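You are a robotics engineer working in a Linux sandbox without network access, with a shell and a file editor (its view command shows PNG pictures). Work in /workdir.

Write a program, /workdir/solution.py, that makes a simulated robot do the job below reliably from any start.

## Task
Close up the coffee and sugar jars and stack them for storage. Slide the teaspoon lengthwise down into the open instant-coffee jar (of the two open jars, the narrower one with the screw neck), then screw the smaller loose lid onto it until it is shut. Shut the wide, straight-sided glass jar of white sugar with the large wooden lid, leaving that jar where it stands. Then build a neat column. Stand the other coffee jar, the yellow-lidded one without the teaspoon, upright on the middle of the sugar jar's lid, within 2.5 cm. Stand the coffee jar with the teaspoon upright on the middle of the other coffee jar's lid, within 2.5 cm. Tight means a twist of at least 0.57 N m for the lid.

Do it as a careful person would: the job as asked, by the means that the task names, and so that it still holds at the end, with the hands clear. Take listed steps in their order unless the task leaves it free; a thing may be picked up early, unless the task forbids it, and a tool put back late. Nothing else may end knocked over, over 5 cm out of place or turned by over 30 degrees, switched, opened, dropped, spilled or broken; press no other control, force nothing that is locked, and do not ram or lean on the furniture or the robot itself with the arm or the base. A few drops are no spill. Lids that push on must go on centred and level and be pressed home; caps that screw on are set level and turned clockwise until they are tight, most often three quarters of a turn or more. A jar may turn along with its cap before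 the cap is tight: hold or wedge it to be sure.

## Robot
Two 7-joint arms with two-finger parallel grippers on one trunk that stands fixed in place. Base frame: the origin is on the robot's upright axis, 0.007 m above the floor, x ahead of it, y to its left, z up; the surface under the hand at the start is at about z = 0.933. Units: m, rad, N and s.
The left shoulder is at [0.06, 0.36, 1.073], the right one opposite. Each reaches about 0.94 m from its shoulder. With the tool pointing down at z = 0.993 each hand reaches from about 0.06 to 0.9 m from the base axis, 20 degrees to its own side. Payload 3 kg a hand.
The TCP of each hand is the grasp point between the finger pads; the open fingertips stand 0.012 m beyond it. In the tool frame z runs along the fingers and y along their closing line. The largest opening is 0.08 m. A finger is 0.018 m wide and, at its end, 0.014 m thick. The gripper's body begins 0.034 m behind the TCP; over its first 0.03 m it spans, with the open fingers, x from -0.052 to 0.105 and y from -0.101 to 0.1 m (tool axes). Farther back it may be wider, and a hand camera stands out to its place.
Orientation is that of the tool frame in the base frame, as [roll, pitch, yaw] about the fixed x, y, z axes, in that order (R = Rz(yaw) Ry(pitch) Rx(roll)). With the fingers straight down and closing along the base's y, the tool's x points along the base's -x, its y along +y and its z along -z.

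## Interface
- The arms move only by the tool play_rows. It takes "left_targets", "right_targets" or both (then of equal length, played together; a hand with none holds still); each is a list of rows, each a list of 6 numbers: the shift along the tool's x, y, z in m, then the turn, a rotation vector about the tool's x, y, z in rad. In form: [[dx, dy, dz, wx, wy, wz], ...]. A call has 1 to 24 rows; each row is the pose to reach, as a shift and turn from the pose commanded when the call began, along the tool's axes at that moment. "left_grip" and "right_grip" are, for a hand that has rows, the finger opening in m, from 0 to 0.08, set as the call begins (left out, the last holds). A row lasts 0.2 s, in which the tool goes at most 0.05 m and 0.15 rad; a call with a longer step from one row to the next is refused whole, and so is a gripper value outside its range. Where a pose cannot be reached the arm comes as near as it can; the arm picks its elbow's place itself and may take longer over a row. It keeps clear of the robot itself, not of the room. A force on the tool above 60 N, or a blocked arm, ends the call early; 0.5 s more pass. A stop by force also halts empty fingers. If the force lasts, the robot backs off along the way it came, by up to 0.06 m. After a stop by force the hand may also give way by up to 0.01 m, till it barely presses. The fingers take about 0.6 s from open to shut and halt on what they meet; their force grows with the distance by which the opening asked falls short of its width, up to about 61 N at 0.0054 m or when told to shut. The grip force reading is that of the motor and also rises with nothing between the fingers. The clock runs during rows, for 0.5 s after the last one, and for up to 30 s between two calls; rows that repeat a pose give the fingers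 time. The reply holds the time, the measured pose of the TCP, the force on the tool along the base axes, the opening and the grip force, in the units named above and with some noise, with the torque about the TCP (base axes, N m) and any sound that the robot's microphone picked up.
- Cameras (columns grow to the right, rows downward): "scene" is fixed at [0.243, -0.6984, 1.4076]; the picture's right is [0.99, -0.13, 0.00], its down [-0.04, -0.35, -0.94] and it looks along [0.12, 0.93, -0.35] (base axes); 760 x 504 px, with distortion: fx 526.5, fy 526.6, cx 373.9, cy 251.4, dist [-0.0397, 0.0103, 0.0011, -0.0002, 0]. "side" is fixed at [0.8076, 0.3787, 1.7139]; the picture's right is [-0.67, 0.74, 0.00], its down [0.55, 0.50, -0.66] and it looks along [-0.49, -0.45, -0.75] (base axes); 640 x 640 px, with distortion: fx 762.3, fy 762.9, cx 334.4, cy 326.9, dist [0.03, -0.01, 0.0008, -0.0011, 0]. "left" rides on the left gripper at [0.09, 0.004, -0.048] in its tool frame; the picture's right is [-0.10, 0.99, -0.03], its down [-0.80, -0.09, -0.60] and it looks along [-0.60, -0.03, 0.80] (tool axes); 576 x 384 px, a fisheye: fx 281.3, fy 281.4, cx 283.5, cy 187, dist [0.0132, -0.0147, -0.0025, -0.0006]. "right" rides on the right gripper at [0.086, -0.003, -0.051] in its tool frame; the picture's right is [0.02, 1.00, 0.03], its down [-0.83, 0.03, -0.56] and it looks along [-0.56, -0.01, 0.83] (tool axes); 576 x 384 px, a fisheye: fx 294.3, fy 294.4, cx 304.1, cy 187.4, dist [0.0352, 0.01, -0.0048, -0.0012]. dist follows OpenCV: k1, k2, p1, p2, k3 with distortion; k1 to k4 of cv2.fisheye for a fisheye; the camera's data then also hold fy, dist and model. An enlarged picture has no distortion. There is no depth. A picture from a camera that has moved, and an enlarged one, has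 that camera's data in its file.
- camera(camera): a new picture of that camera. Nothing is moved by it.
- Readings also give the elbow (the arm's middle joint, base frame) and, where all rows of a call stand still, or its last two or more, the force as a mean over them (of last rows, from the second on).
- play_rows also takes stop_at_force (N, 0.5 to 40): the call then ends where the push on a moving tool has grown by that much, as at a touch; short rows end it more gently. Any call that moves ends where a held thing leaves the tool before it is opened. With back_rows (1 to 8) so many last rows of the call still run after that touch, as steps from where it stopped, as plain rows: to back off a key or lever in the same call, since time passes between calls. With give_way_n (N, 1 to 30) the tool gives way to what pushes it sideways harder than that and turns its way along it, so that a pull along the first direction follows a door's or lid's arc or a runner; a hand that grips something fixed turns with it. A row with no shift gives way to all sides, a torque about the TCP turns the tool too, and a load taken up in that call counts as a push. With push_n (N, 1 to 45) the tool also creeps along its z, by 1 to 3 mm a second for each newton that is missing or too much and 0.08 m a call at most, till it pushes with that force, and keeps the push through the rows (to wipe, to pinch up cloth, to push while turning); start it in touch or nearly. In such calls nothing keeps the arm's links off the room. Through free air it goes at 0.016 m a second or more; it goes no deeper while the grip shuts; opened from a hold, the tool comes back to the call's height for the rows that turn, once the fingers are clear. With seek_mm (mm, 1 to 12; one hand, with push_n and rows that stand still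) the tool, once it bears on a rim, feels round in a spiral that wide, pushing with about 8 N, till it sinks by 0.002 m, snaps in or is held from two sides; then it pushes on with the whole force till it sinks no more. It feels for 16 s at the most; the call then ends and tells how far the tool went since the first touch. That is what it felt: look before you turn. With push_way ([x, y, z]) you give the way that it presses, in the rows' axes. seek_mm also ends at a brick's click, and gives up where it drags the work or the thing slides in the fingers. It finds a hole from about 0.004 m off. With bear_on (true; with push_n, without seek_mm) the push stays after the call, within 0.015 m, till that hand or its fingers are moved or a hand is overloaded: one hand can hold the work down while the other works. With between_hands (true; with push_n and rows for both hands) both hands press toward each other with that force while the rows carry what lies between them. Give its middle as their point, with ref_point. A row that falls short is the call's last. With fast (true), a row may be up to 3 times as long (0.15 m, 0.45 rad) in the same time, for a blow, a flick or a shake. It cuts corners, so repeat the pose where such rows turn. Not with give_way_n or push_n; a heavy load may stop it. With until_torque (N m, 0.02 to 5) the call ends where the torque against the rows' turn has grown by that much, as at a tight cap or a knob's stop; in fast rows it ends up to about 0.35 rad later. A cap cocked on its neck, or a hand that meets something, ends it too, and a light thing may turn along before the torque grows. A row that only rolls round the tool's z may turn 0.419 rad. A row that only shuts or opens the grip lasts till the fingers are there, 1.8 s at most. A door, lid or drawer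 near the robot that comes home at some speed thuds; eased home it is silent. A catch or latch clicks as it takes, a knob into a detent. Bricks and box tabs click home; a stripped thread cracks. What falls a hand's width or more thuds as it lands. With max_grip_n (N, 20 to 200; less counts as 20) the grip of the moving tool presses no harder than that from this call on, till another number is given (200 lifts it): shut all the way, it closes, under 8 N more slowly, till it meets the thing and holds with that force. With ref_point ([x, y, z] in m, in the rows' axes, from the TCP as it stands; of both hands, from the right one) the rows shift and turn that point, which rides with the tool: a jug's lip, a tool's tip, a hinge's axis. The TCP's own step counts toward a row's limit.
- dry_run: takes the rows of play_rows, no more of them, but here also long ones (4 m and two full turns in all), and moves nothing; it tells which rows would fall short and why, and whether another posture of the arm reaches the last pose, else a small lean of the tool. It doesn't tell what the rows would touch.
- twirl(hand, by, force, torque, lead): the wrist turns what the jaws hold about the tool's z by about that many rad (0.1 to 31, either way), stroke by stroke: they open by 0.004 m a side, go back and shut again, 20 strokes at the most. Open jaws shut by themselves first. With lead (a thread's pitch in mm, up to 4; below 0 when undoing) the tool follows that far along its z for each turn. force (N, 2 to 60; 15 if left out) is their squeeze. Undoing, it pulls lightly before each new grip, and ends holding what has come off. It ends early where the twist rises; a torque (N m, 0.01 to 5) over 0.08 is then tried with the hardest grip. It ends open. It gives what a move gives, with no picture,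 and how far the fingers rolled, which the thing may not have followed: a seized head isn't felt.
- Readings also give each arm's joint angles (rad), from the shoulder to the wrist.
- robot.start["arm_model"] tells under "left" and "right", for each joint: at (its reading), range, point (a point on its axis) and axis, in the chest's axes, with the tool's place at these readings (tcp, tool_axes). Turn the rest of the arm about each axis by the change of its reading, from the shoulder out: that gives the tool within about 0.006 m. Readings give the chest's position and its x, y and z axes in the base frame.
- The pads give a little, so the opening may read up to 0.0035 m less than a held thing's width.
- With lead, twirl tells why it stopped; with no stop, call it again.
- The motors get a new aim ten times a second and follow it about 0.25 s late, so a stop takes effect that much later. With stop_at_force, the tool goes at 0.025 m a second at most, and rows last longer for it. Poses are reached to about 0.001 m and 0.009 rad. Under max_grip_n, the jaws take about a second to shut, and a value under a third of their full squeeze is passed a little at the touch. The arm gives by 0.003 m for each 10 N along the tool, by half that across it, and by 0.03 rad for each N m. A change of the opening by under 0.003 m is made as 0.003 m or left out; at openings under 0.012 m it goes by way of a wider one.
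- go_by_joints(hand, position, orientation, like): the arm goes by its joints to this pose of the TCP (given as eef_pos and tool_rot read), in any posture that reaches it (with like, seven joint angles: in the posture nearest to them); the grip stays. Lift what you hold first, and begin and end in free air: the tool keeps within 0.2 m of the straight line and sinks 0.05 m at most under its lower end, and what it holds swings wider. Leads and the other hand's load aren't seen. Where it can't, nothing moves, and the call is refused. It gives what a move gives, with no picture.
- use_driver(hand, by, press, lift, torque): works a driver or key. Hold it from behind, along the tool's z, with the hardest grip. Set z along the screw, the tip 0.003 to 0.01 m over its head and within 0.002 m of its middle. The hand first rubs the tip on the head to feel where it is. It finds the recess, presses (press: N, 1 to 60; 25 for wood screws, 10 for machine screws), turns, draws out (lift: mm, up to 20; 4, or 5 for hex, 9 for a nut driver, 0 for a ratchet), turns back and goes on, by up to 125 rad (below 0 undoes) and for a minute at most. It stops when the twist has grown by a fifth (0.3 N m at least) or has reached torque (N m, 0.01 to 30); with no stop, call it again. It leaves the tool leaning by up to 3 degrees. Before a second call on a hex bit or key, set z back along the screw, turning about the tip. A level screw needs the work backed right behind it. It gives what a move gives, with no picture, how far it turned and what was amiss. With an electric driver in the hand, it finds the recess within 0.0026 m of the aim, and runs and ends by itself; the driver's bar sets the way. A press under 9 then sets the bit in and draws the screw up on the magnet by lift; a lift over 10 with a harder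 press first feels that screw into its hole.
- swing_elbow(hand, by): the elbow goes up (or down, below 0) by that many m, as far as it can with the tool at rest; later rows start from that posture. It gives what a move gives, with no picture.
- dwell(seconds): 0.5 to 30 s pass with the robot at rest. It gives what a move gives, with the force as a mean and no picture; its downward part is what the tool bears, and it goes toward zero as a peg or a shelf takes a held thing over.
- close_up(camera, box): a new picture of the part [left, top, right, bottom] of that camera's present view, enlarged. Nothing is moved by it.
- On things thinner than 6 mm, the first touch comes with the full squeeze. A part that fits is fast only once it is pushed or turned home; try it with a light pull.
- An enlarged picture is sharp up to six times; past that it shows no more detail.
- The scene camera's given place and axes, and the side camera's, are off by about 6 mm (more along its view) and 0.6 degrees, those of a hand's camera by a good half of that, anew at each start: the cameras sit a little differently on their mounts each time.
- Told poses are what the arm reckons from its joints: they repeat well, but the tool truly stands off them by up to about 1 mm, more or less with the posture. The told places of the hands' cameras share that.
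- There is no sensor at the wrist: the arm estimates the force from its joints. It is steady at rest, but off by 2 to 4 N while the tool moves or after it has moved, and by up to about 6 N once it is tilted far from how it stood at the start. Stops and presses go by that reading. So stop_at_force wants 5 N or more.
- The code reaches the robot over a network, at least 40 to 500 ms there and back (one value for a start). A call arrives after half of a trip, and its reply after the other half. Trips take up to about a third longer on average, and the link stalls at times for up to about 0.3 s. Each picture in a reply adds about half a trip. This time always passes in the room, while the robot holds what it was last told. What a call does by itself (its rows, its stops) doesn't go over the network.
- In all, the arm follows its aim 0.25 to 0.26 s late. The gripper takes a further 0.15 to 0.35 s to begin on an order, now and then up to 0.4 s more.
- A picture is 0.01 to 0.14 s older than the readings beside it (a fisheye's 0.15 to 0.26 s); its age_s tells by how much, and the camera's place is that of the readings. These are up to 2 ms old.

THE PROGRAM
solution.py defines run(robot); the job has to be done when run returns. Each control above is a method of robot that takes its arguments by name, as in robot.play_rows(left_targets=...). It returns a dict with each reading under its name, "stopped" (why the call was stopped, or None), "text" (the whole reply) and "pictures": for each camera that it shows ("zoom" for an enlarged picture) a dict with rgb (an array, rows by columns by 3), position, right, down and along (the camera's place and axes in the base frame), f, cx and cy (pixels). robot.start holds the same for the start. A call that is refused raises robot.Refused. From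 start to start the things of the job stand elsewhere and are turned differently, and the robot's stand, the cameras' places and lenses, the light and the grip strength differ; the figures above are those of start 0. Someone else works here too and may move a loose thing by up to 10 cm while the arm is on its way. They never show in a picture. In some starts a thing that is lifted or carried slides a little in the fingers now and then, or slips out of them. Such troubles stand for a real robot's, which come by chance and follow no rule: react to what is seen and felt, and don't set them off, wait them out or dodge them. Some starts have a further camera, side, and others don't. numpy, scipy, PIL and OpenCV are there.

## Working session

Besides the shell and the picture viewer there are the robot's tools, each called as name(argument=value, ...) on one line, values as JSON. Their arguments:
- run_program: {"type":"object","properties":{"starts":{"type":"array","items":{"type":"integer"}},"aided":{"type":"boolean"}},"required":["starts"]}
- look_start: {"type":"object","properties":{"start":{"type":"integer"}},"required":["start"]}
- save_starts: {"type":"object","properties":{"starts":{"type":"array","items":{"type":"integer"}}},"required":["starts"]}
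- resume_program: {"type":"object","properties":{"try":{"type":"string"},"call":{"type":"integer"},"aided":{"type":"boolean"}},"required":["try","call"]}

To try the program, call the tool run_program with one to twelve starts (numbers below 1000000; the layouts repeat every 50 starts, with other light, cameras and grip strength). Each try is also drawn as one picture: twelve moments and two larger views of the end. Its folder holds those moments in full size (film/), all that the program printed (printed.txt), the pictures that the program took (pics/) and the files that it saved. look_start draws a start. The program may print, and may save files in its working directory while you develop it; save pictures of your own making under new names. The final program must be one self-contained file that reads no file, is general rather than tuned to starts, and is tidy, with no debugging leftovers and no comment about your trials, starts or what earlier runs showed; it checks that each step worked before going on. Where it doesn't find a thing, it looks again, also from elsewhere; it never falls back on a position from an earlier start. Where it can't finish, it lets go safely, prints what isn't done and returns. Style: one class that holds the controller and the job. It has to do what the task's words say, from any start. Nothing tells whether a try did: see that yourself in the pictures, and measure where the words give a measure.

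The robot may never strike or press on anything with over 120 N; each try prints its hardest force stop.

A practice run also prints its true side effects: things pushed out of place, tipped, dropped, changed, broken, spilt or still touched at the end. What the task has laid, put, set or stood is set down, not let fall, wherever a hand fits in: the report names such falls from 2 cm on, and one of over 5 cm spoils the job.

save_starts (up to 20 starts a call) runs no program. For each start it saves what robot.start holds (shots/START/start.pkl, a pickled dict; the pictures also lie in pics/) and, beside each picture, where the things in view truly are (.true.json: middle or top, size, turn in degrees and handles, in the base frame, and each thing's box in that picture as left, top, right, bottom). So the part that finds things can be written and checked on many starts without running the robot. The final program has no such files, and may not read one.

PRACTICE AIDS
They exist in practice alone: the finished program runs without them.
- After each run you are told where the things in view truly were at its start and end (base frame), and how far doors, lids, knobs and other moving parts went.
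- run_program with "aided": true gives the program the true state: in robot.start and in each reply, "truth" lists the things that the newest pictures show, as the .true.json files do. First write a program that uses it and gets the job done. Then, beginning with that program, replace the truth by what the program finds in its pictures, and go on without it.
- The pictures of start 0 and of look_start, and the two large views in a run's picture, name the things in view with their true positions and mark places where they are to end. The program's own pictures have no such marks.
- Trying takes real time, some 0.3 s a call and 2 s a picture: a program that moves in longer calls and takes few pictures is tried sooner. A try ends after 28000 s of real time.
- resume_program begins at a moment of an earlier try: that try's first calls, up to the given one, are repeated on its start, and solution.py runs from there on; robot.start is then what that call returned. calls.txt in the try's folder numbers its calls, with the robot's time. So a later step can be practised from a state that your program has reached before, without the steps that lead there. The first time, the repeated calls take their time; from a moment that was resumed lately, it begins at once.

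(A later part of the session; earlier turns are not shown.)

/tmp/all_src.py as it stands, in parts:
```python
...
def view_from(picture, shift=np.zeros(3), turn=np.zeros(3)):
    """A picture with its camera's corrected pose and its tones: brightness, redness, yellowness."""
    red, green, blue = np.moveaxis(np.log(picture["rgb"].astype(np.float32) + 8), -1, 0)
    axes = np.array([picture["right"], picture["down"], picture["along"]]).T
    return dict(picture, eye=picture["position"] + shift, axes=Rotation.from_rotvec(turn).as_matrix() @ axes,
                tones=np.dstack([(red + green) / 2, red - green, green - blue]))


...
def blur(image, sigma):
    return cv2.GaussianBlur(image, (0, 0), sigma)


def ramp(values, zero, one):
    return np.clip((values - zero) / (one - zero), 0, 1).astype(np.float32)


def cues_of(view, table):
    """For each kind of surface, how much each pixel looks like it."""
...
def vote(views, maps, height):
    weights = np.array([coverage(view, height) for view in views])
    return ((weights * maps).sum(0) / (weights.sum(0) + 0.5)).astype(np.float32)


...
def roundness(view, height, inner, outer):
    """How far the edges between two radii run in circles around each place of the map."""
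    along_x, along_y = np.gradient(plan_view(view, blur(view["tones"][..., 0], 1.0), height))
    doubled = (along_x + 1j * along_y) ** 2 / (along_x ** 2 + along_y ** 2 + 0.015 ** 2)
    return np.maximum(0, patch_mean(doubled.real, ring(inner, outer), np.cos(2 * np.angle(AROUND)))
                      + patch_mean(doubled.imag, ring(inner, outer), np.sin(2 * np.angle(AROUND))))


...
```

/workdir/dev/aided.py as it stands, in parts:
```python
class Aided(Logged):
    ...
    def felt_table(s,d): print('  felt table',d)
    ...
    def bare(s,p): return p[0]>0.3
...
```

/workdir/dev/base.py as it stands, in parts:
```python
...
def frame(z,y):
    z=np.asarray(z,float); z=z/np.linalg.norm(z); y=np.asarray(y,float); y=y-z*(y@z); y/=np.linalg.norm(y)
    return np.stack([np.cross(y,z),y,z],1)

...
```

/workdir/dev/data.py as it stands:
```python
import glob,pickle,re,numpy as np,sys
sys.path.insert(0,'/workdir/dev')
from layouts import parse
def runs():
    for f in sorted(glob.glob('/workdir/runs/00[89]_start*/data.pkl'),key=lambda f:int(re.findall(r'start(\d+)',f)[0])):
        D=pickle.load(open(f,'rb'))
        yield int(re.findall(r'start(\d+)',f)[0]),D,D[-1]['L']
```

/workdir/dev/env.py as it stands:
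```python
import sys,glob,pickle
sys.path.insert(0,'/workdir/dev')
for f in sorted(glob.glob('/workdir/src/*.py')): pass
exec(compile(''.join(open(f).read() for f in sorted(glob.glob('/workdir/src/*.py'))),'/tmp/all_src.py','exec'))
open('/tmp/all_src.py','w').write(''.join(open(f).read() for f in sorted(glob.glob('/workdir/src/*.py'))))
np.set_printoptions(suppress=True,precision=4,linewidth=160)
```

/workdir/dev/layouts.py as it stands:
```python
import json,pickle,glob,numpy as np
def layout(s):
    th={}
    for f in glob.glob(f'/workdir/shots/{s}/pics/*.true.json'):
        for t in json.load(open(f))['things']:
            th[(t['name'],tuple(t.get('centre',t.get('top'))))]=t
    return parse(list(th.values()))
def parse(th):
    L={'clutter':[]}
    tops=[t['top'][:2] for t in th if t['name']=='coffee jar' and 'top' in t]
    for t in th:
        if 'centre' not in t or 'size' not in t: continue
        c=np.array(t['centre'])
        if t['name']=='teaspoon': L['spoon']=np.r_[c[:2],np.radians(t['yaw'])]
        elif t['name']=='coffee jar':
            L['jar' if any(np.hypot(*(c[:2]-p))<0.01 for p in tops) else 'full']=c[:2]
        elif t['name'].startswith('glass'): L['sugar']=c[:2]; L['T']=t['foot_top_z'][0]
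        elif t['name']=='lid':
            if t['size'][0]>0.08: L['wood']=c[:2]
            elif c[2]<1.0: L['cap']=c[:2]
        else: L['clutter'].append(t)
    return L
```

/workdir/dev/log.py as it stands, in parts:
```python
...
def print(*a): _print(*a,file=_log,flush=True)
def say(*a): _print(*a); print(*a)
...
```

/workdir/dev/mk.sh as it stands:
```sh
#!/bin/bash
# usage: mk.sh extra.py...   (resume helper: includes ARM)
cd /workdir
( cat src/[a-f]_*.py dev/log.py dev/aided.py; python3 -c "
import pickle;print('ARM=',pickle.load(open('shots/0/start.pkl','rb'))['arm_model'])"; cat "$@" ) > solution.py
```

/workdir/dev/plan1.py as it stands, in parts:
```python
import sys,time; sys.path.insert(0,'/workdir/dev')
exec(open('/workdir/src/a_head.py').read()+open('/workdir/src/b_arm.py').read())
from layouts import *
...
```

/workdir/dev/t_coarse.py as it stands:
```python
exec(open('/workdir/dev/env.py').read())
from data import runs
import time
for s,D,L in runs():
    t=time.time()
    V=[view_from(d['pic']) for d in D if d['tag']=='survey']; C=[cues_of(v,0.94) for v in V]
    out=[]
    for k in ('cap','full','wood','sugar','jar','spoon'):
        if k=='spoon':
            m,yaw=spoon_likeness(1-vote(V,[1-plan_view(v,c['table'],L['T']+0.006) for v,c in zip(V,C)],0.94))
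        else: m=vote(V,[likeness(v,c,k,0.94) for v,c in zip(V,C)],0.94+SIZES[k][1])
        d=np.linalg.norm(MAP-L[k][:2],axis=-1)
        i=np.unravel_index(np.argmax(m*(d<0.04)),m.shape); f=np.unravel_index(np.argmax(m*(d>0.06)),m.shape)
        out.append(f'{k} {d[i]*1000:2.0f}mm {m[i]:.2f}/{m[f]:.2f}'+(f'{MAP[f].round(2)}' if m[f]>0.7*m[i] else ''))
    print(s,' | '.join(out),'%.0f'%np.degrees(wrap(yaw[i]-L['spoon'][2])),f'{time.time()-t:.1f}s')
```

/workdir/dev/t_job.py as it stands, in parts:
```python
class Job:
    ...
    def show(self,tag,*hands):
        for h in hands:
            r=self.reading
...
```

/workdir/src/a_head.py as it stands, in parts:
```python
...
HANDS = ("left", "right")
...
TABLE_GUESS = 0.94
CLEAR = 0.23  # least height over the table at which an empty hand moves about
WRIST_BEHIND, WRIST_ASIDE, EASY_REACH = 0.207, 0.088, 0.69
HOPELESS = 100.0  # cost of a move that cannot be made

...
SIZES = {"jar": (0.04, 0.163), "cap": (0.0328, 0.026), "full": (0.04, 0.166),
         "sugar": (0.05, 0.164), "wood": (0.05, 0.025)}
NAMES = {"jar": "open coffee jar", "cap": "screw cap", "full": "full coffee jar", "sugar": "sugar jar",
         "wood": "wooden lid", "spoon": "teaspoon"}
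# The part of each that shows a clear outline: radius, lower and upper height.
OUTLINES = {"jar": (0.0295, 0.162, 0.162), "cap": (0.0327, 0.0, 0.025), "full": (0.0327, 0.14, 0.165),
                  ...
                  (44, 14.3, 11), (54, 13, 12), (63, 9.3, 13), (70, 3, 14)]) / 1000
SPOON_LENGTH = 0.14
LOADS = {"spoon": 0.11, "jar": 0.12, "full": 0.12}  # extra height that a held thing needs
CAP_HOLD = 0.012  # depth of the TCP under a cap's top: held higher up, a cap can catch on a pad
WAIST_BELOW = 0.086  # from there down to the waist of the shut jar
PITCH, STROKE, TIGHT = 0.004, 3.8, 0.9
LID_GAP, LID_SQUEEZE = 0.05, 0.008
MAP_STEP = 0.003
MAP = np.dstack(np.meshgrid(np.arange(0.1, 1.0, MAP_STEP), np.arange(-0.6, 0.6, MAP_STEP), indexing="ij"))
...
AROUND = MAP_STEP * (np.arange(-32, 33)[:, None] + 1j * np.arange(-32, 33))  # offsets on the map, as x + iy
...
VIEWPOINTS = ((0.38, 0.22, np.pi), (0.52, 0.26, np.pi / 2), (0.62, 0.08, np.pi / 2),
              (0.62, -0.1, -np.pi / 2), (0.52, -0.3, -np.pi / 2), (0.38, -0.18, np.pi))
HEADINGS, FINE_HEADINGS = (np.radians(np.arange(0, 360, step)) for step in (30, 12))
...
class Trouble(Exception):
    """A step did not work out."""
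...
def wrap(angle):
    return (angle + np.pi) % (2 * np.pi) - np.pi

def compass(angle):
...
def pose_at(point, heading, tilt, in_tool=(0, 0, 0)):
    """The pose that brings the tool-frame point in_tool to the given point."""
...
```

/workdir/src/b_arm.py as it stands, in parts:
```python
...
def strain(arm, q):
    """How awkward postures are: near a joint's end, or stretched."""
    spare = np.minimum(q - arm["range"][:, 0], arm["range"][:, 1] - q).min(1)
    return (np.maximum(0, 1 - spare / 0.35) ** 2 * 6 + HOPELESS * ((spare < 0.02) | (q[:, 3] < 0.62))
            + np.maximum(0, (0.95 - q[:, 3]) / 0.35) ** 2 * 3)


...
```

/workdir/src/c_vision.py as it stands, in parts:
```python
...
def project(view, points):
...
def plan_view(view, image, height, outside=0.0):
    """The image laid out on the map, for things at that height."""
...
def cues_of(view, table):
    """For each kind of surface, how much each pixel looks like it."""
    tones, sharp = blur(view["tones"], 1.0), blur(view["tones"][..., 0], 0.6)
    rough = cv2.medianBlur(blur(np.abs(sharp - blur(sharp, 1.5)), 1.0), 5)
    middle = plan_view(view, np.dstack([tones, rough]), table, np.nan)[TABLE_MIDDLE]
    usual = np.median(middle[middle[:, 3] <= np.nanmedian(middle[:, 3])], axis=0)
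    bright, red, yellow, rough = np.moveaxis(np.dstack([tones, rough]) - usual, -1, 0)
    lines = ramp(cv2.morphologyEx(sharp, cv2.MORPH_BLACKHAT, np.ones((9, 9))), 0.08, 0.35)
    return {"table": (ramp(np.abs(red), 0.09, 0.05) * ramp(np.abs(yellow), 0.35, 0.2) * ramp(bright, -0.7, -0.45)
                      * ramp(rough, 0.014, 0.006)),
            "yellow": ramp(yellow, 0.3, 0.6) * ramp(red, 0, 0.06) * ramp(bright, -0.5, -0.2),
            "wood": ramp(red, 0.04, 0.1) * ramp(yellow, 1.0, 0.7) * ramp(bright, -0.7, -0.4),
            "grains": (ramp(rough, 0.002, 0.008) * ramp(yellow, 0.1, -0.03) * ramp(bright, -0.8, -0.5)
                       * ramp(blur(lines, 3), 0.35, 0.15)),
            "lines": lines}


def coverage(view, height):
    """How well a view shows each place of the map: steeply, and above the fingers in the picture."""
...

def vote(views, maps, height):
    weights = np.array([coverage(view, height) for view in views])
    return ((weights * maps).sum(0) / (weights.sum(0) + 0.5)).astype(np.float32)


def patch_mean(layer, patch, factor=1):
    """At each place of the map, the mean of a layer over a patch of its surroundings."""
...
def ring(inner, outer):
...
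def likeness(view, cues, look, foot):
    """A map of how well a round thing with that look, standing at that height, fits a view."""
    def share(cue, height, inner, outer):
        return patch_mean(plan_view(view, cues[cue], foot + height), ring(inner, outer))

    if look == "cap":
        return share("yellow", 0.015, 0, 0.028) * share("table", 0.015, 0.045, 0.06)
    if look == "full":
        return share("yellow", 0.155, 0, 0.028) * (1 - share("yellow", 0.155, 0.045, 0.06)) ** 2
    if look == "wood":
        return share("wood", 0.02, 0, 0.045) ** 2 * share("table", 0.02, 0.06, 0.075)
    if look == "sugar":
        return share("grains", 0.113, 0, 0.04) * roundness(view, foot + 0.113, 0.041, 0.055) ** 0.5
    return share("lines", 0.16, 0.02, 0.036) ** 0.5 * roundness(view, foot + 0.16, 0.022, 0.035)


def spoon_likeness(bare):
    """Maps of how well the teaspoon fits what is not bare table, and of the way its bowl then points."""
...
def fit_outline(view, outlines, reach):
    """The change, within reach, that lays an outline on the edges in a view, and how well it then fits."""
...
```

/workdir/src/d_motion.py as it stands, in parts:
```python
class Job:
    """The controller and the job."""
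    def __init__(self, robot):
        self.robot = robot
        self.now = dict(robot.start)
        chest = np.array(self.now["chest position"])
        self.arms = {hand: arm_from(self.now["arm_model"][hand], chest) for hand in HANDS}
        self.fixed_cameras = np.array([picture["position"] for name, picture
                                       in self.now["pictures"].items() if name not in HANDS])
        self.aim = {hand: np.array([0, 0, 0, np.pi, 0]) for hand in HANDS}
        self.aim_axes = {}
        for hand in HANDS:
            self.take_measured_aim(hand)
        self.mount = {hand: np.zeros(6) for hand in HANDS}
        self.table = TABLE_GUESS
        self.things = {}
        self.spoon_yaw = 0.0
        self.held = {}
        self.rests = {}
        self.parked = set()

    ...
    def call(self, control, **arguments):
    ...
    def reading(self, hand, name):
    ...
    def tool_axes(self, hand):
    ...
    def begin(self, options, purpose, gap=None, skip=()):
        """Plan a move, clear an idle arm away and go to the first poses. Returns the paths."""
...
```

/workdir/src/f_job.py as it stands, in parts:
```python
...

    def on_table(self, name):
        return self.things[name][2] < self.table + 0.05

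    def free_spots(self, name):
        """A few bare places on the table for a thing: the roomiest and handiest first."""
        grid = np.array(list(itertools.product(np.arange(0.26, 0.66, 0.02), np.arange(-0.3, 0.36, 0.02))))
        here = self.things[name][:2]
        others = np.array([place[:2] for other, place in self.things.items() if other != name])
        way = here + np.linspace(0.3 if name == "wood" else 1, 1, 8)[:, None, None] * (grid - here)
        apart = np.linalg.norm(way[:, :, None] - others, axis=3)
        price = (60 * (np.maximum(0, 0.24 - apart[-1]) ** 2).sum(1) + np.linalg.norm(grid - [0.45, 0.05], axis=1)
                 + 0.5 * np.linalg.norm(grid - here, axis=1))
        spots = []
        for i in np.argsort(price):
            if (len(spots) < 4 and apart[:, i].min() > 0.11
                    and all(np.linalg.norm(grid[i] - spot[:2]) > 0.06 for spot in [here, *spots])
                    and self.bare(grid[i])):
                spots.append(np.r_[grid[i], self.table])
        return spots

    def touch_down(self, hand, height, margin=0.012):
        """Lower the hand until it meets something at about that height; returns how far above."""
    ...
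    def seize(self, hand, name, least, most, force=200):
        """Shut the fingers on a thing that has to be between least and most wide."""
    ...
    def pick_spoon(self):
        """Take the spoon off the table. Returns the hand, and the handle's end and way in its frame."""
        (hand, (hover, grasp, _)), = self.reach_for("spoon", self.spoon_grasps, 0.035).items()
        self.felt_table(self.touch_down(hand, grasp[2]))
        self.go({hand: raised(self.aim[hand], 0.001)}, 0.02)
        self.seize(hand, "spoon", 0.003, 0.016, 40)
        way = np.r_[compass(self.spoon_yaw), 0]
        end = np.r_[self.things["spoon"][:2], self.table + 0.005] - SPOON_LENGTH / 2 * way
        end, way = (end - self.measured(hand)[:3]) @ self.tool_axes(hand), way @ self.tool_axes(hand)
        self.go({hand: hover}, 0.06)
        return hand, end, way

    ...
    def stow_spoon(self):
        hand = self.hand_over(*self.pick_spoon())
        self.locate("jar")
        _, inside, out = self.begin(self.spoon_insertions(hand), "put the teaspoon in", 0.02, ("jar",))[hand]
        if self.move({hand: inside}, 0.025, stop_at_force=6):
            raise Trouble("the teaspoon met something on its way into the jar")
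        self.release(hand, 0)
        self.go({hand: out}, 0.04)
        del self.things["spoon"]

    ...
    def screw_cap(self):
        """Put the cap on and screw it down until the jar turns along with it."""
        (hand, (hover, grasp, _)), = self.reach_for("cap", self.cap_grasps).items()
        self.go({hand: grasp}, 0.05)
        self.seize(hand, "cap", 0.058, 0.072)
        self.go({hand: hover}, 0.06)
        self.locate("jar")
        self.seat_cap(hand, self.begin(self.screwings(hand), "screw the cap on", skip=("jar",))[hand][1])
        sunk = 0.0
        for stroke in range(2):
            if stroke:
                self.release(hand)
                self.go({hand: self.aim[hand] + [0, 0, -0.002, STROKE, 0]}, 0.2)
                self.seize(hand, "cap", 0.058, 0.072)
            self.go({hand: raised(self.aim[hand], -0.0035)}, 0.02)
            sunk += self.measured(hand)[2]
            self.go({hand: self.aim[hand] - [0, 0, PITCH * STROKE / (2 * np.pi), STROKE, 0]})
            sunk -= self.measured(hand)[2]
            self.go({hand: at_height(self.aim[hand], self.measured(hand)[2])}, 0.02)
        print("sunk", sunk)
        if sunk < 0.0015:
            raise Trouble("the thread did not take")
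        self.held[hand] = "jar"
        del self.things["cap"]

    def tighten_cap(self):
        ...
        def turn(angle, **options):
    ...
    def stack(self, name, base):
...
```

```bash
cd /workdir && python3 - <<'EOF'
p='/workdir/src/c_vision.py'; s=open(p).read()
s=s.replace('''        return patch_mean(plan_view(view, cues[cue], foot + height), ring(inner, outer))
''','''        return np.abs(patch_mean(plan_view(view, cues[cue], foot + height), ring(inner, outer)))
''').replace('''        return share("yellow", 0.155, 0, 0.028) * (1 - share("yellow", 0.155, 0.045, 0.06)) ** 2
''','''        return (share("yellow", 0.155, 0, 0.03) ** 2 * (1 - share("yellow", 0.155, 0.045, 0.06)) ** 2
                * (1 - share("table", 0.03, 0, 0.04)) ** 2)
''')
open(p,'w').write(s)
EOF
python3 dev/t_coarse.py | cut -d'|' -f2,5
python3 - <<'EOF'
import pickle,numpy as np
d=pickle.load(open('/workdir/shots/0/start.pkl','rb'))
print({k:(type(v).__name__ if k in('rgb',) else v) for k,v in d['pictures']['left'].items()})
import glob
print({ (h,pickle.load(open(f,'rb'))['pictures'][h]['rgb'].shape,pickle.load(open(f,'rb'))['pictures'][h].get('model')) for f in glob.glob('/workdir/shots/*/start.pkl') for h in('left','right')})
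EOF
```

```text
 full  8mm 0.72/0.07 | jar  2mm 0.20/0.16[ 0.36 -0.43] 
 full  1mm 0.74/0.16 | jar  4mm 0.15/0.17[ 0.3  -0.44] 
 full  7mm 0.61/0.14 | jar  4mm 0.17/0.17[0.58 0.18] 
 full  4mm 0.61/0.11 | jar  4mm 0.19/0.14[ 0.29 -0.49] 
 full  2mm 0.73/0.05 | jar  3mm 0.15/0.13[ 0.33 -0.37] 
 full  4mm 0.73/0.07 | jar 19mm 0.10/0.11[0.63 0.17] 
 full  1mm 0.72/0.08 | jar  4mm 0.12/0.19[ 0.32 -0.45] 
 full  7mm 0.56/0.02 | jar  3mm 0.22/0.11 
 full  5mm 0.63/0.04 | jar  4mm 0.14/0.13[ 0.67 -0.09] 
 full  3mm 0.69/0.05 | jar  6mm 0.16/0.15[ 0.39 -0.36] 
 full  4mm 0.78/0.12 | jar  3mm 0.11/0.15[ 0.33 -0.46] 
 full  4mm 0.60/0.02 | jar  6mm 0.20/0.13 
 full  3mm 0.66/0.04 | jar  5mm 0.12/0.20[ 0.35 -0.41] 
 full  6mm 0.59/0.09 | jar  4mm 0.18/0.15[ 0.29 -0.47] 
{'position': array([0.3415, 0.2248, 1.4661]), 'right': array([0.0954, 0.995 , 0.0292]), 'down': array([ 0.7957, -0.0938,  0.5984]), 'along': array([ 0.5982, -0.0339, -0.8007]), 'f': 281.3, 'cx': 283.5, 'cy': 187.0, 'fy': 281.4, 'dist': array([ 0.0132, -0.0147, -0.0025, -0.0006]), 'model': 'fisheye', 'age_s': 0.217, 'rgb': 'ndarray'}
{('left', (384, 576, 3), 'fisheye'), ('right', (384, 576, 3), 'fisheye')}
```

```bash
cd /workdir && cat > /tmp/t.py <<'EOF'
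exec(open('/workdir/dev/env.py').read())
from data import runs
def rnd(layer,inner,outer,eps):
    gx,gy=np.gradient(layer); d=(gx+1j*gy)**2/(gx**2+gy**2+eps**2)
    return np.maximum(0, patch_mean(d.real, ring(inner, outer), np.cos(2*np.angle(AROUND)))+patch_mean(d.imag, ring(inner, outer), np.sin(2*np.angle(AROUND))))
res={}
for s,D,L in runs():
    V=[view_from(d['pic']) for d in D if d['tag']=='survey']; C=[cues_of(v,0.94) for v in V]; T=L['T']
    F={}
    for v,c in zip(V,C):
        sh=lambda cue,h,a,b: np.abs(patch_mean(plan_view(v,c[cue],T+h),ring(a,b)))
        sharp=blur(v['tones'][...,0],0.6)
        c['thin']=blur(ramp(cv2.morphologyEx(sharp,cv2.MORPH_BLACKHAT,np.ones((5,5))),0.04,0.2),0.8)
        r=roundness(v,T+.16,.022,.035); r2=roundness(v,T+.16,.025,.034)
        th=cv2.dilate(plan_view(v,c['thin'],T+.16),np.ones((3,3)))
        sect=np.array([patch_mean(th,ring(.027,.0315)&(np.cos(np.angle(AROUND)-a)>0.85)) for a in np.arange(8)*np.pi/4]).clip(0)
        gm=np.exp(np.log(sect+0.02).mean(0))
        r3=roundness(v,T+.135,.03,.04)
        for k,m in dict(a=sh('thin',.16,.024,.034)*r, b=gm*r**.5, c=gm*r2, d=gm*r2*(1-sh('table',.03,0,.035)),e=sh('thin',.16,.025,.033)*r2*(1-sh('table',.03,0,.035)),
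              f=sh('thin',.16,.025,.033)*(r2*r3)**.5*(1-sh('table',.03,0,.035)), g=sh('thin',.16,.025,.033)*(r2)**.5*(1-sh('table',.03,0,.035))).items(): F.setdefault(k,[]).append(m)
    out=[]
    for k in F:
        m=vote(V,F[k],T+.16); d=np.linalg.norm(MAP-L['jar'][:2],axis=-1)
        for o in('cap','full','wood','sugar'): m=m*(np.linalg.norm(MAP-L[o][:2],axis=-1)>0.06)
        i=np.unravel_index(np.argmax(m*(d<0.03)),m.shape); f=np.unravel_index(np.argmax(m*(d>0.06)),m.shape)
        out.append(f'{k} {d[i]*1000:2.0f} {m[i]:.2f} {m[f]/m[i]:.2f}')
    print('%2d'%s,' | '.join(out))
EOF
python3 /tmp/t.py
```

```text
 0 a  2 0.11 0.55 | b  4 0.36 0.64 | c  6 0.28 0.66 | d  6 0.27 0.34 | e  6 0.13 0.27 | f  6 0.12 0.43 | g  6 0.18 0.42
 1 a  2 0.08 0.56 | b  2 0.28 0.50 | c  2 0.18 0.61 | d  2 0.17 0.32 | e  5 0.09 0.26 | f  5 0.07 0.51 | g  2 0.13 0.35
 3 a  2 0.10 0.56 | b  2 0.33 0.47 | c  2 0.25 0.48 | d  2 0.24 0.18 | e  1 0.13 0.19 | f  1 0.11 0.26 | g  1 0.18 0.31
 5 a  2 0.09 0.61 | b  2 0.31 0.64 | c  3 0.23 0.70 | d  3 0.22 0.36 | e  2 0.10 0.30 | f  4 0.08 0.49 | g  2 0.15 0.33
 7 a  3 0.10 0.47 | b  3 0.31 0.43 | c  4 0.21 0.50 | d  4 0.20 0.49 | e  4 0.11 0.49 | f  4 0.09 0.73 | g  4 0.16 0.48
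 9 a 22 0.04 0.89 | b 23 0.17 0.52 | c 22 0.10 0.45 | d 22 0.09 0.43 | e  7 0.04 0.45 | f  7 0.04 0.45 | g  7 0.08 0.52
10 a  4 0.09 0.78 | b  4 0.30 0.73 | c  4 0.21 0.89 | d  4 0.17 0.72 | e  4 0.09 0.53 | f  4 0.08 0.81 | g  4 0.13 0.58
11 a  3 0.16 0.18 | b  3 0.46 0.32 | c  5 0.40 0.21 | d  5 0.36 0.23 | e  5 0.19 0.19 | f  5 0.18 0.20 | g  2 0.23 0.30
13 a  4 0.08 0.35 | b  4 0.33 0.37 | c  4 0.22 0.35 | d  4 0.21 0.36 | e  4 0.10 0.27 | f  4 0.09 0.29 | g  4 0.16 0.35
18 a  6 0.06 1.14 | b  3 0.20 1.14 | c  5 0.14 1.36 | d  5 0.14 1.22 | e  7 0.07 1.07 | f  6 0.05 1.46 | g  6 0.10 0.93
20 a  3 0.08 0.77 | b  3 0.25 0.89 | c  3 0.17 1.06 | d  3 0.16 0.84 | e  3 0.09 0.59 | f  3 0.07 0.88 | g  3 0.14 0.52
24 a  5 0.15 0.23 | b  5 0.43 0.31 | c  6 0.35 0.25 | d  6 0.35 0.20 | e  6 0.20 0.16 | f  6 0.20 0.15 | g  6 0.25 0.24
29 a  4 0.07 0.98 | b  2 0.25 0.86 | c  3 0.14 1.30 | d  3 0.13 0.95 | e  3 0.07 0.66 | f  3 0.07 0.94 | g  3 0.13 0.60
35 a  4 0.09 0.46 | b  4 0.30 0.48 | c  4 0.20 0.56 | d  4 0.19 0.25 | e  4 0.09 0.26 | f  4 0.08 0.35 | g  4 0.15 0.38
```

```bash
cd /workdir && python3 - <<'EOF'
p='/workdir/src/c_vision.py'; s=open(p).read()
s=s.replace('''    lines = ramp(cv2.morphologyEx(sharp, cv2.MORPH_BLACKHAT, np.ones((9, 9))), 0.08, 0.35)
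''','''    darker = cv2.morphologyEx(sharp, cv2.MORPH_BLACKHAT, np.ones((5, 5)))
''').replace('''* ramp(blur(lines, 3), 0.35, 0.15)),
            "lines": lines}''','''* ramp(blur(ramp(darker, 0.08, 0.3), 3), 0.3, 0.12)),
            "lines": blur(ramp(darker, 0.04, 0.2), 0.8)}''').replace('''    return share("lines", 0.16, 0.02, 0.036) ** 0.5 * roundness(view, foot + 0.16, 0.022, 0.035)
''','''    return (share("lines", 0.16, 0.025, 0.033) * roundness(view, foot + 0.16, 0.025, 0.034) ** 0.5
            * (1 - share("table", 0.03, 0, 0.035)))
''')
open(p,'w').write(s)
p='/workdir/src/d_motion.py'; s=open(p).read()
s=s.replace('''        self.mount = {hand: np.zeros(6) for hand in HANDS}
        self.table = TABLE_GUESS
        self.things = {}
''','''        self.lenses = {hand: self.lens_of(hand) for hand in HANDS}
        self.mount = {hand: np.zeros(6) for hand in HANDS}
        self.table = TABLE_GUESS
        self.things = {}
        self.doubt = np.diag(np.r_[np.repeat([0.003, 0.007] * 2, 3), 0.02, np.zeros(3 * len(NAMES))] ** 2)
        self.looks = {name: name for name in NAMES}
        self.not_at = []
        self.bare = np.zeros(MAP.shape[:2], np.float32)
''')
open(p,'w').write(s)
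p='/workdir/src/a_head.py'; s=open(p).read()
s=s.replace('''NAMES = {"jar": "open coffee jar", "cap": "screw cap", "full": "full coffee jar", "sugar": "sugar jar",
         "wood": "wooden lid", "spoon": "teaspoon"}
''','''NAMES = {"wood": "wooden lid", "cap": "screw cap", "full": "full coffee jar", "sugar": "sugar jar",
         "jar": "open coffee jar", "spoon": "teaspoon"}
# Where each estimated quantity begins in the covariance: camera mounts, table height, things.
SLOT = {"left": 0, "right": 6, "table": 12, **{name: 13 + 3 * i for i, name in enumerate(NAMES)}}
''')
open(p,'w').write(s)
EOF
cat > src/e_look.py <<'EOF'
    # ------------------------------------------------------------ what is known of the scene

    def top_of(self, name):
        return self.things[name] + [0, 0, SIZES[self.looks[name]][1] if name in SIZES else 0.01]

    def on_table(self, name):
        return name not in self.things or self.things[name][2] < self.table + 0.05

    def place(self, name, foot):
        """Take a thing to stand about there, and forget where it stood before."""
        self.things[name], slot = np.array(foot, float), SLOT[name]
        keep = np.eye(len(self.doubt))
        keep[slot:slot + 3] = 0
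        keep[slot + 2, SLOT["table"]] = 1
        self.doubt = keep @ self.doubt @ keep.T
        self.doubt[slot:slot + 3, slot:slot + 3] += np.diag([0.015, 0.015, 0.001]) ** 2

    def correct(self, slopes, error, noise):
        """Kalman update of mounts, table and things. Tells whether the measurement was credible."""
        rows = np.zeros((len(error), len(self.doubt)))
        for name, slope in slopes.items():
            rows[:, SLOT[name]:SLOT[name] + slope.shape[1]] = slope
        trust = np.linalg.inv(rows @ self.doubt @ rows.T + noise)
        if error @ trust @ error > 25:
            return False
        gain = self.doubt @ rows.T @ trust
        change, self.doubt = gain @ error, self.doubt - gain @ rows @ self.doubt
        self.table += change[SLOT["table"]]
        for group in (self.mount, self.things):
            for name, value in group.items():
                group[name] = value + change[SLOT[name]:SLOT[name] + len(value)]
        return True

    def sight(self, view, name, reach):
        """Where a view shows a thing, within reach of its known place: x, y and turn. None if it doesn't."""
        foot, look = self.things[name], self.looks[name]
        if name == "spoon":
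            change, quality = fit_outline(view, partial(spoon_outlines, foot, self.spoon_yaw), (reach, reach, reach))
        else:
            change, quality = fit_outline(view, partial(round_outlines, look, foot, view["eye"]), (reach, reach, 0))
        self.seen(view, name, change, quality)
        return change * [1, 1, 2 / SPOON_LENGTH] if quality > PLAIN_ENOUGH[look] else None

    def measure(self, picture, name, noise):
        """Improve the place of a thing, and the camera's mount, by a picture. Tells whether it shows the thing."""
        view, tool = self.view_of(picture), picture["tool"]
        change = self.sight(view, name, 0.014)
        if change is None:
            return False
        if name == "spoon":
            self.spoon_yaw += change[2]
        ray = self.top_of(name) - view["eye"]
        flatten = np.c_[np.eye(2), -ray[:2] / ray[2]]
        by_mount = flatten @ np.c_[-tool, np.cross(np.eye(3), ray) @ tool]
        return self.correct({name: flatten, picture["hand"]: by_mount}, change[:2], noise ** 2 * flatten @ flatten.T)

    # ------------------------------------------------------------ looking

    def lens_of(self, hand):
        """The data of a hand's camera, with its pose in the tool frame."""
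        view, tool = view_from(self.now["pictures"][hand]), self.tool_axes(hand)
        return dict(view, eye=(view["eye"] - self.reading(hand, "eef_pos")) @ tool, axes=tool.T @ view["axes"])

    def view_of(self, picture):
        return view_from(picture, *(self.mount[picture["hand"]].reshape(2, 3) @ picture["tool"].T))

    def picture(self, hand, point=None, radius=0.0):
        """A picture by a hand at rest: the whole, or enlarged around a point."""
        self.call("dwell", seconds=0.5)
        lens, tool = self.lenses[hand], self.tool_axes(hand)
        if point is None:
            return dict(self.call("camera", camera=hand)["pictures"][hand], hand=hand, tool=tool)
        point, size = (point - self.reading(hand, "eef_pos")) @ tool, np.array(lens["rgb"].shape[1::-1])
        half = min(lens["f"] * radius / np.linalg.norm(point - lens["eye"]), size[1] / 2)
        middle = np.clip(project(lens, point), half, size - half)
        box = np.r_[middle - half, middle + half].astype(int).tolist()
        return dict(self.call("close_up", camera=hand, box=box)["pictures"]["zoom"], hand=hand, tool=tool)

    def look_at(self, point, distance, slants, leans, price):
        """Turn a hand's camera on a point; a hand that holds something does so itself. Returns the hand.

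        The slant is that of the line of sight, and the lean its angle from the fingers.
        """
        options = []
        for hand, heading, slant, lean in itertools.product(self.held or HANDS, HEADINGS, slants, leans):
            eye = point + distance * np.r_[np.sin(slant) * compass(heading), np.cos(slant)]
            pose = pose_at(eye, heading, lean - slant, self.lenses[hand]["eye"])
            pose[2] = max(pose[2], self.table + CLEAR + 0.04 + LOADS.get(self.held.get(hand), 0.0))
            options.append(({hand: [pose]}, price(heading) + 5 * slant + 0.5 * (hand in self.parked)))
        return next(iter(self.begin(options, "look at the table")))

    def survey(self):
        """Find the loose things on the table. While one is missing, look again from other places."""
        for shift in ((0, 0), (0.1, 0.07), (-0.05, -0.09)):
            pictures = []
            for x, y, best in VIEWPOINTS:
                with contextlib.suppress(Blocked):
                    hand = self.look_at(np.array([x + shift[0], y + shift[1], self.table]), 0.52, (0,), (0.45,),
                                        lambda heading: 4 * np.sin(heading - best) ** 2)
                    pictures.append(self.picture(hand))
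            missing = self.find_things(pictures) if pictures else list(self.looks)
            if not missing:
                return
        raise Trouble("not in sight: " + ", ".join(NAMES[name] for name in missing))

    def find_things(self, pictures):
        """Place each loose thing where the pictures agree on it. Returns those that they don't show."""
        cues = [cues_of(self.view_of(picture), self.table) for picture in pictures]
        wanted = [name for name in self.looks if self.on_table(name) and name not in self.held.values()
                  and (name != "sugar" or self.on_table("wood"))]
        for name in list(wanted):
            views, look = [self.view_of(picture) for picture in pictures], self.looks[name]
            self.bare = vote(views, [plan_view(view, cue["table"], self.table + 0.005)
                                     for view, cue in zip(views, cues)], self.table, 0.01)
            if name == "spoon":
                votes, yaws = spoon_likeness(self.bare)
            else:
                votes = vote(views, [likeness(view, cue, look, self.table) for view, cue in zip(views, cues)],
                             self.table + SIZES[name][1], 1.0)
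            taken = [place for other, place in self.things.items()
                     if other not in (*wanted, *self.held.values()) and self.on_table(other)]
            for place in taken:
                votes *= np.linalg.norm(MAP - place[:2], axis=-1) > 0.05
            for place in (place for other, place in self.not_at if other == name):
                votes *= np.where(np.linalg.norm(MAP - place[:2], axis=-1) < 0.03, 0.6, 1)
            best = np.unravel_index(votes.argmax(), votes.shape)
            self.voted(name, votes)
            if votes[best] > LIKE_ENOUGH[look]:
                wanted.remove(name)
                self.place(name, np.r_[MAP[best], self.table])
                if name == "spoon":
                    self.spoon_yaw = yaws[best]
                for picture, view in zip(pictures, views):
                    if look in ("wood", "cap", "full") and coverage(view, self.top_of(name)[2])[best] > 0.45:
                        self.measure(picture, name, 0.0012)
        return wanted

    def locate(self, name):
        """Measure a thing from two sides. Where it isn't as expected, search the table for it."""
        headings = []
        for _ in range(8):
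            slants = (0, 0.4, 0.8, 1.1) if self.looks[name] in ("wood", "cap", "full") else (0, 0.2)
            distance = max(0.2, self.table + 0.385 - self.top_of(name)[2])
            hand = self.look_at(self.top_of(name), distance, slants, (0.28, 0.5),
                                lambda heading: sum(1 + np.cos(heading - other) for other in headings))
            picture = self.picture(hand, self.top_of(name), 0.1 if name == "spoon" else 0.075)
            if not self.measure(picture, name, 0.0005):
                self.not_at.append((name, self.things.pop(name)))
                self.survey()
                headings.clear()
            elif headings:
                return
            else:
                headings.append(self.aim[hand][3])
        raise Trouble(f"the {NAMES[name]} cannot be made out")

    def still_there(self, hand, name):
        """Whether the hand that hovers over a thing sees it in its known place."""
        view = self.view_of(self.picture(hand, self.top_of(name), 0.09 if name == "spoon" else 0.065))
        change = self.sight(view, name, 0.006)
        return change is not None and np.hypot(*change[:2]) < 0.0035

EOF
python3 - <<'EOF'
p='/workdir/src/c_vision.py'; s=open(p).read()
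s=s.replace('''def vote(views, maps, height):
''','''def vote(views, maps, height, caution):
    """The mean of the views' maps by their coverage; caution counts against places that few of them show."""
''').replace("(weights.sum(0) + 0.5)","(weights.sum(0) + caution)")
open(p,'w').write(s)
p='/workdir/src/a_head.py'; s=open(p).read()
s=s.replace('''SPOON_LENGTH = 0.14
''','''SPOON_LENGTH = 0.14
# Least scores of a thing's likeness in the survey, and of its outline.
LIKE_ENOUGH = {"wood": 0.15, "cap": 0.2, "full": 0.2, "sugar": 0.15, "jar": 0.04, "spoon": 0.15}
PLAIN_ENOUGH = {"wood": 0.35, "cap": 0.4, "full": 0.42, "sugar": 0.18, "jar": 0.33, "spoon": 0.25}
''')
open(p,'w').write(s)
p='/workdir/src/f_job.py'; s=open(p).read()
s=s.replace('''    def on_table(self, name):
        return self.things[name][2] < self.table + 0.05

''','')
s=s.replace('''        self.felt_table(self.touch_down(hand, grasp[2]))
''','''        felt = self.touch_down(hand, grasp[2])
''').replace('''        self.seize(hand, "spoon", 0.003, 0.016, 40)
''','''        self.seize(hand, "spoon", 0.003, 0.016, 40)
        self.correct({"table": np.eye(1)}, np.array([felt]), 0.001 ** 2)
''').replace('del self.things["spoon"]','del self.things["spoon"], self.looks["spoon"]').replace('''        del self.things["cap"]
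''','''        self.looks["jar"] = "full"
        del self.things["cap"], self.looks["cap"]
''')
s=s.replace('''        spots = []
        for i in np.argsort(price):''','''        room = patch_mean(self.bare, ring(0, 0.085))[tuple(((grid - MAP[0, 0]) / MAP_STEP).astype(int).T)]
        spots = []
        for i in np.argsort(price):''').replace("and self.bare(grid[i])):","and room[i] > 0.93):")
open(p,'w').write(s)
p='/workdir/src/b_arm.py'; s=open(p).read()
s=s.replace('''    """How awkward postures are: near a joint's end, or stretched."""
    spare = np.minimum(q - arm["range"][:, 0], arm["range"][:, 1] - q).min(1)
''','''    """How awkward postures are: near a joint's end, stretched, or with the shoulder's bulge toward the table."""
    spare = np.minimum(q - arm["range"][:, 0], np.r_[SHOULDER_LIMIT, arm["range"][1:, 1]] - q).min(1)
''')
open(p,'w').write(s)
p='/workdir/src/a_head.py'; s=open(p).read()
s=s.replace("HOPELESS = 100.0","SHOULDER_LIMIT = 1.25\nHOPELESS = 100.0")
open(p,'w').write(s)
EOF
cat > src/g_run.py <<'EOF'


def run(robot):
    Job(robot).run()
EOF
cat > dev/seeing.py <<'EOF'
class Seeing(Logged):
    """vision in control, truth only for the log"""
    KEEP=True
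    def err(s,name):
        if name not in s.tr or name not in s.things: return '?'
        v=s.tr[name]; e=(s.things[name]-np.r_[v[:2],v[5]])*1000
        return ' '.join('%.1f'%x for x in e)+(' yaw %.1f'%np.degrees(wrap(s.spoon_yaw-np.radians(v[3]))) if name=='spoon' else '')
    def seen(s,view,name,change,q): print(f'    fit {name} {(change*1000).round(1)} q {q:.2f}'); s.lastq=q; s.lastc=change
    def voted(s,name,m):
        i=np.unravel_index(m.argmax(),m.shape); d=np.linalg.norm(MAP-MAP[i],axis=-1)
        s.votes.append(f'{name[:2]} {m[i]:.2f}/{(m*(d>0.06)).max():.2f}')
    def find_things(s,p):
        s.votes=[]; r=super().find_things(p)
        print('  survey',s.n,len(p),*s.votes,r); print('    errs',' | '.join(k+' '+s.err(k) for k in s.things))
        s.surveys=getattr(s,'surveys',0)+1
        if r or s.surveys>1: say('  survey',s.n,len(p),*s.votes,r)
        return r
    def picture(s,hand,point=None,radius=0):
        p=super().picture(hand,point,radius)
        if s.KEEP:
            import inspect
            f=inspect.stack()[1]
            pickle.dump(dict(n=s.n,pic=dict(p,rgb=cv2.imencode('.png',p['rgb'])[1]),tag=f.function,name=f.frame.f_locals.get('name'),tr=dict(s.tr),things=dict(s.things),mount=dict(s.mount),table=s.table,held=dict(s.held),looks=dict(s.looks),yaw=s.spoon_yaw,tcp=s.reading(hand,'eef_pos')),open('pics.pkl','ab'))
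        return p
    def locate(s,name):
        super().locate(name); print('  located',name,s.err(name))
    def still_there(s,hand,name):
        ok=super().still_there(hand,name)
        (print if ok else say)(f'  there? {s.n} {name} {ok} {(s.lastc*1000).round(1)} q {s.lastq:.2f} true err',s.err(name))
        return ok
def run(robot): Seeing(robot).run()
EOF
cat > dev/r7.py <<'EOF'
def run(robot):
    j=Seeing(robot); j.survey(); out=[]
    for k in NAMES:
        j.locate(k); out.append(k[:2]+' '+j.err(k))
    say(*j.votes); say(' | '.join(out))
EOF
dev/mk.sh dev/seeing.py dev/r7.py; df -h /workdir | tail -1; du -sh runs
```

```text
/dev/vda        252G  2.2G   79G   3% /
587M	runs
```

run_program(starts=[18,11,35], aided=true)

```text
start 18: the program ran to its end; ended at 120 s after 77 calls; force stops 0; side effects: none; picture: runs/030_start18/film.png
truly, at the start (base frame, m): teaspoon middle [0.262, 0.001, 0.944], turned -8.0 degrees; coffee jar top [0.217, 0.176, 0.941], turned -81.0 degrees; coffee jar middle [0.217, 0.176, 1.018], turned -81.0 degrees; glass storage jar middle [0.416, -0.006, 1.019], turned 20.0 degrees; coffee jar middle [0.509, 0.156, 1.018], turned 95.0 degrees; lid middle [0.304, -0.104, 0.949], turned -89.0 degrees; lid middle [0.509, 0.156, 1.09], turned 95.0 degrees; lid middle [0.468, 0.3, 0.95], turned -83.0 degrees; badly stained scouring sponge middle [0.603, 0.52, 0.957]
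truly, at the end (base frame, m): teaspoon middle [0.262, 0.001, 0.944], turned -8.0 degrees; coffee jar top [0.217, 0.176, 0.941], turned -81.0 degrees; coffee jar middle [0.217, 0.176, 1.018], turned -81.0 degrees; glass storage jar middle [0.416, -0.006, 1.019], turned 20.0 degrees; coffee jar middle [0.509, 0.156, 1.018], turned 95.0 degrees; lid middle [0.304, -0.104, 0.949], turned -89.0 degrees; lid middle [0.509, 0.156, 1.09], turned 95.0 degrees; spray bottle trigger middle [0.765, -0.361, 1.162], turned to -0.0 degrees (shut 0.0, open 20.0); spray bottle middle [0.781, -0.395, 1.072], turned -64.0 degrees; tea towel middle [0.709, -0.57, 0.937], its own corners [[0.49, -0.432, 0.938], [0.517, -0.733, 0.938], [0.919, -0.701, 0.938], [0.891, -0.401, 0.938]], 100% lying open; enamel mug middle [0.417, -0.399, 0.977], turned -62.0 degrees; saucer middle [0.556, -0.319, 0.946], turned -46.0 degrees
truly, parts that move: spray bottle trigger turns from 0 (shut) to 20 (open) degrees: -0 at the start, -0 to -0 on the way, -0 at the end
wo 0.63/0.22 ca 0.64/0.14 fu 0.69/0.03 su 0.41/0.19 ja 0.07/0.04 sp 0.67/0.67
wo -0.0 -0.4 3.0 | ca -0.1 0.1 2.6 | fu 0.1 -0.6 2.5 | su -0.8 -0.3 2.4 | ja 0.8 -0.4 2.9 | sp 309.2 -482.7 2.0 yaw 10.3

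start 11: the program ran to its end; ended at 115 s after 67 calls; force stops 0; side effects: none; picture: runs/030_start11/film.png
truly, at the start (base frame, m): teaspoon middle [0.537, -0.001, 0.946], turned -28.0 degrees; coffee jar top [0.612, 0.175, 0.943], turned -125.0 degrees; coffee jar middle [0.612, 0.175, 1.021], turned -125.0 degrees; glass storage jar middle [0.697, -0.255, 1.021], turned 123.0 degrees; coffee jar middle [0.801, 0.097, 1.021], turned -91.0 degrees; lid middle [0.597, -0.122, 0.952], turned -79.0 degrees; lid middle [0.801, 0.097, 1.093], turned -91.0 degrees
truly, at the end (base frame, m): teaspoon middle [0.537, -0.001, 0.946], turned -28.0 degrees; coffee jar top [0.612, 0.175, 0.943], turned -125.0 degrees; coffee jar middle [0.612, 0.175, 1.021], turned -125.0 degrees; glass storage jar middle [0.697, -0.255, 1.021], turned 123.0 degrees; coffee jar middle [0.801, 0.097, 1.021], turned -91.0 degrees; lid middle [0.597, -0.122, 0.952], turned -79.0 degrees; lid middle [0.801, 0.097, 1.093], turned -91.0 degrees
truly, parts that move: spray bottle trigger turns from 0 (shut) to 20 (open) degrees: -0 at the start, -0 to -0 on the way, -0 at the end
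wo 0.71/0.12 ca 0.44/0.18 fu 0.63/0.01 su 0.30/0.21 ja 0.23/0.07 sp 0.65/0.32
wo 0.9 -0.0 1.0 | ca -0.6 0.2 1.1 | fu 0.1 -0.6 1.4 | su -0.2 -1.1 1.3 | ja -0.4 0.2 0.3 | sp 0.8 0.5 -0.0 yaw 0.3

start 35: the program ran to its end; ended at 129 s after 66 calls; force stops 0; side effects: none; picture: runs/030_start35/film.png
truly, at the start (base frame, m): teaspoon middle [0.367, -0.05, 0.939], turned 47.0 degrees; coffee jar top [0.302, 0.104, 0.936], turned 145.0 degrees; coffee jar middle [0.302, 0.104, 1.013], turned 145.0 degrees; glass storage jar middle [0.337, -0.387, 1.014], turned 78.0 degrees; coffee jar middle [0.541, -0.157, 1.013], turned 34.0 degrees; lid middle [0.306, -0.224, 0.944], turned -91.0 degrees; lid middle [0.541, -0.157, 1.085], turned 34.0 degrees; lid middle [0.542, 0.132, 0.945], turned -90.0 degrees
truly, at the end (base frame, m): teaspoon middle [0.367, -0.05, 0.939], turned 47.0 degrees; coffee jar top [0.302, 0.104, 0.936], turned 145.0 degrees; coffee jar middle [0.302, 0.104, 1.013], turned 145.0 degrees; glass storage jar middle [0.337, -0.387, 1.014], turned 78.0 degrees; coffee jar middle [0.541, -0.157, 1.013], turned 34.0 degrees; lid middle [0.306, -0.224, 0.944], turned -91.0 degrees; lid middle [0.541, -0.157, 1.085], turned 34.0 degrees; lid middle [0.542, 0.132, 0.945], turned -90.0 degrees
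truly, parts that move: spray bottle trigger turns from 0 (shut) to 20 (open) degrees: -0 at the start, -0 to -0 on the way, -0 at the end
wo 0.63/0.27 ca 0.69/0.11 fu 0.53/0.04 su 0.37/0.20 ja 0.12/0.08 sp 0.83/0.53
wo -0.3 0.3 1.5 | ca -0.9 0.8 0.6 | fu 0.1 1.7 0.5 | su -0.2 0.7 1.3 | ja -0.3 -0.3 -0.0 | sp -0.4 0.2 0.1 yaw 0.1
```

```bash
cd /workdir && cat > dev/pics.py <<'EOF'
import pickle,glob,re,cv2
def load(folder):
    out=[]
    with open(folder+'/pics.pkl','rb') as f:
        while True:
            try: d=pickle.load(f)
            except EOFError: return out
            d['pic']['rgb']=cv2.imdecode(d['pic']['rgb'],1); out.append(d)
def allruns(first=30,last=999):
    for f in sorted(glob.glob('/workdir/runs/*/pics.pkl')):
        r,s=map(int,re.findall(r'(\d+)_start(\d+)',f)[0])
        if first<=r<=last: yield r,s,load(f[:-9])
EOF
cat > /tmp/v.py <<'EOF'
exec(open('/workdir/dev/env.py').read())
from pics import *
rows=[]
for r,s,D in allruns():
    D=[d for d in D if d['tag']=='survey'][:6]; T=D[-1]['tr']['sugar'][5]
    V=[view_from(d['pic']) for d in D]; C=[cues_of(v,T) for v in V]
    bare=vote(V,[plan_view(v,c['table'],T+.005) for v,c in zip(V,C)],T,0.01)
    rgb=np.dstack([vote(V,[plan_view(v,v['rgb'][...,i],T+.005) for v in V],T,0.01) for i in range(3)])
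    cov=sum(coverage(v,T+.16) for v in V)
    rows.append(np.hstack([rgb,np.dstack([bare*255]*3),np.dstack([cov*60]*3)]))
cv2.imwrite('/workdir/view/bare.png',np.vstack(rows).astype(np.uint8)[...,::-1])
EOF
python3 /tmp/v.py; grep "fit\|errs\|located" runs/030_start18/log.txt | tail -32 | cut -c1-200
```

```text
    fit wood [-9.3  3.5 -0.4] q 0.70
    fit wood [ 4.3 -3.7 -0.7] q 0.57
    fit wood [2.9 4.9 0. ] q 0.73
    fit wood [ 5.1  3.3 -0.5] q 0.71
    fit wood [ 1.3  0.9 -0.4] q 0.72
    fit cap [-1.6 -1.1 -0.9] q 0.77
    fit cap [ 1.5  1.5 -1.2] q 0.76
    fit cap [ 0.  -2.  -1.8] q 0.77
    fit full [ 0.9 -0.2 -0.9] q 0.75
    fit full [ 0.1  0.  -0.9] q 0.74
    fit full [-0.2 -0.5 -0.9] q 0.73
    fit full [ 0.8  0.3 -1.8] q 0.71
    errs wood 0.3 -1.1 3.4 | cap -0.2 -0.1 3.0 | full 0.1 -0.4 3.2 | sugar 2.0 3.0 3.2 | jar 0.0 1.0 3.2 | spoon 306.0 -484.0 3.2 yaw 8.0
    fit wood [ 0.2  1.5 -0.3] q 0.71
    fit wood [-0.5  0.4 -0.2] q 0.72
  located wood -0.0 -0.4 3.0
    fit cap [ 0.4  0.  -0.7] q 0.71
    fit cap [-1.3  0.2 -0.7] q 0.71
  located cap -0.1 0.1 2.6
    fit full [-0.7 -0.5 -0.5] q 0.70
    fit full [-0.2 -0.4 -0.5] q 0.71
  located full 0.1 -0.6 2.5
    fit sugar [-2.7 -3.5  0.5] q 0.53
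    fit sugar [-0.2  0.4  0.2] q 0.51
  located sugar -0.8 -0.3 2.4
    fit jar [ 0.4 -1.2  0.5] q 0.77
    fit jar [ 0.8 -0.3  0.3] q 0.79
  located jar 0.8 -0.4 2.9
    fit spoon [3.4 2.  4.6] q 0.29
    fit spoon [-0.3 -1.4 -1.8] q 0.30
  located spoon 309.2 -482.7 2.0 yaw 10.3
```

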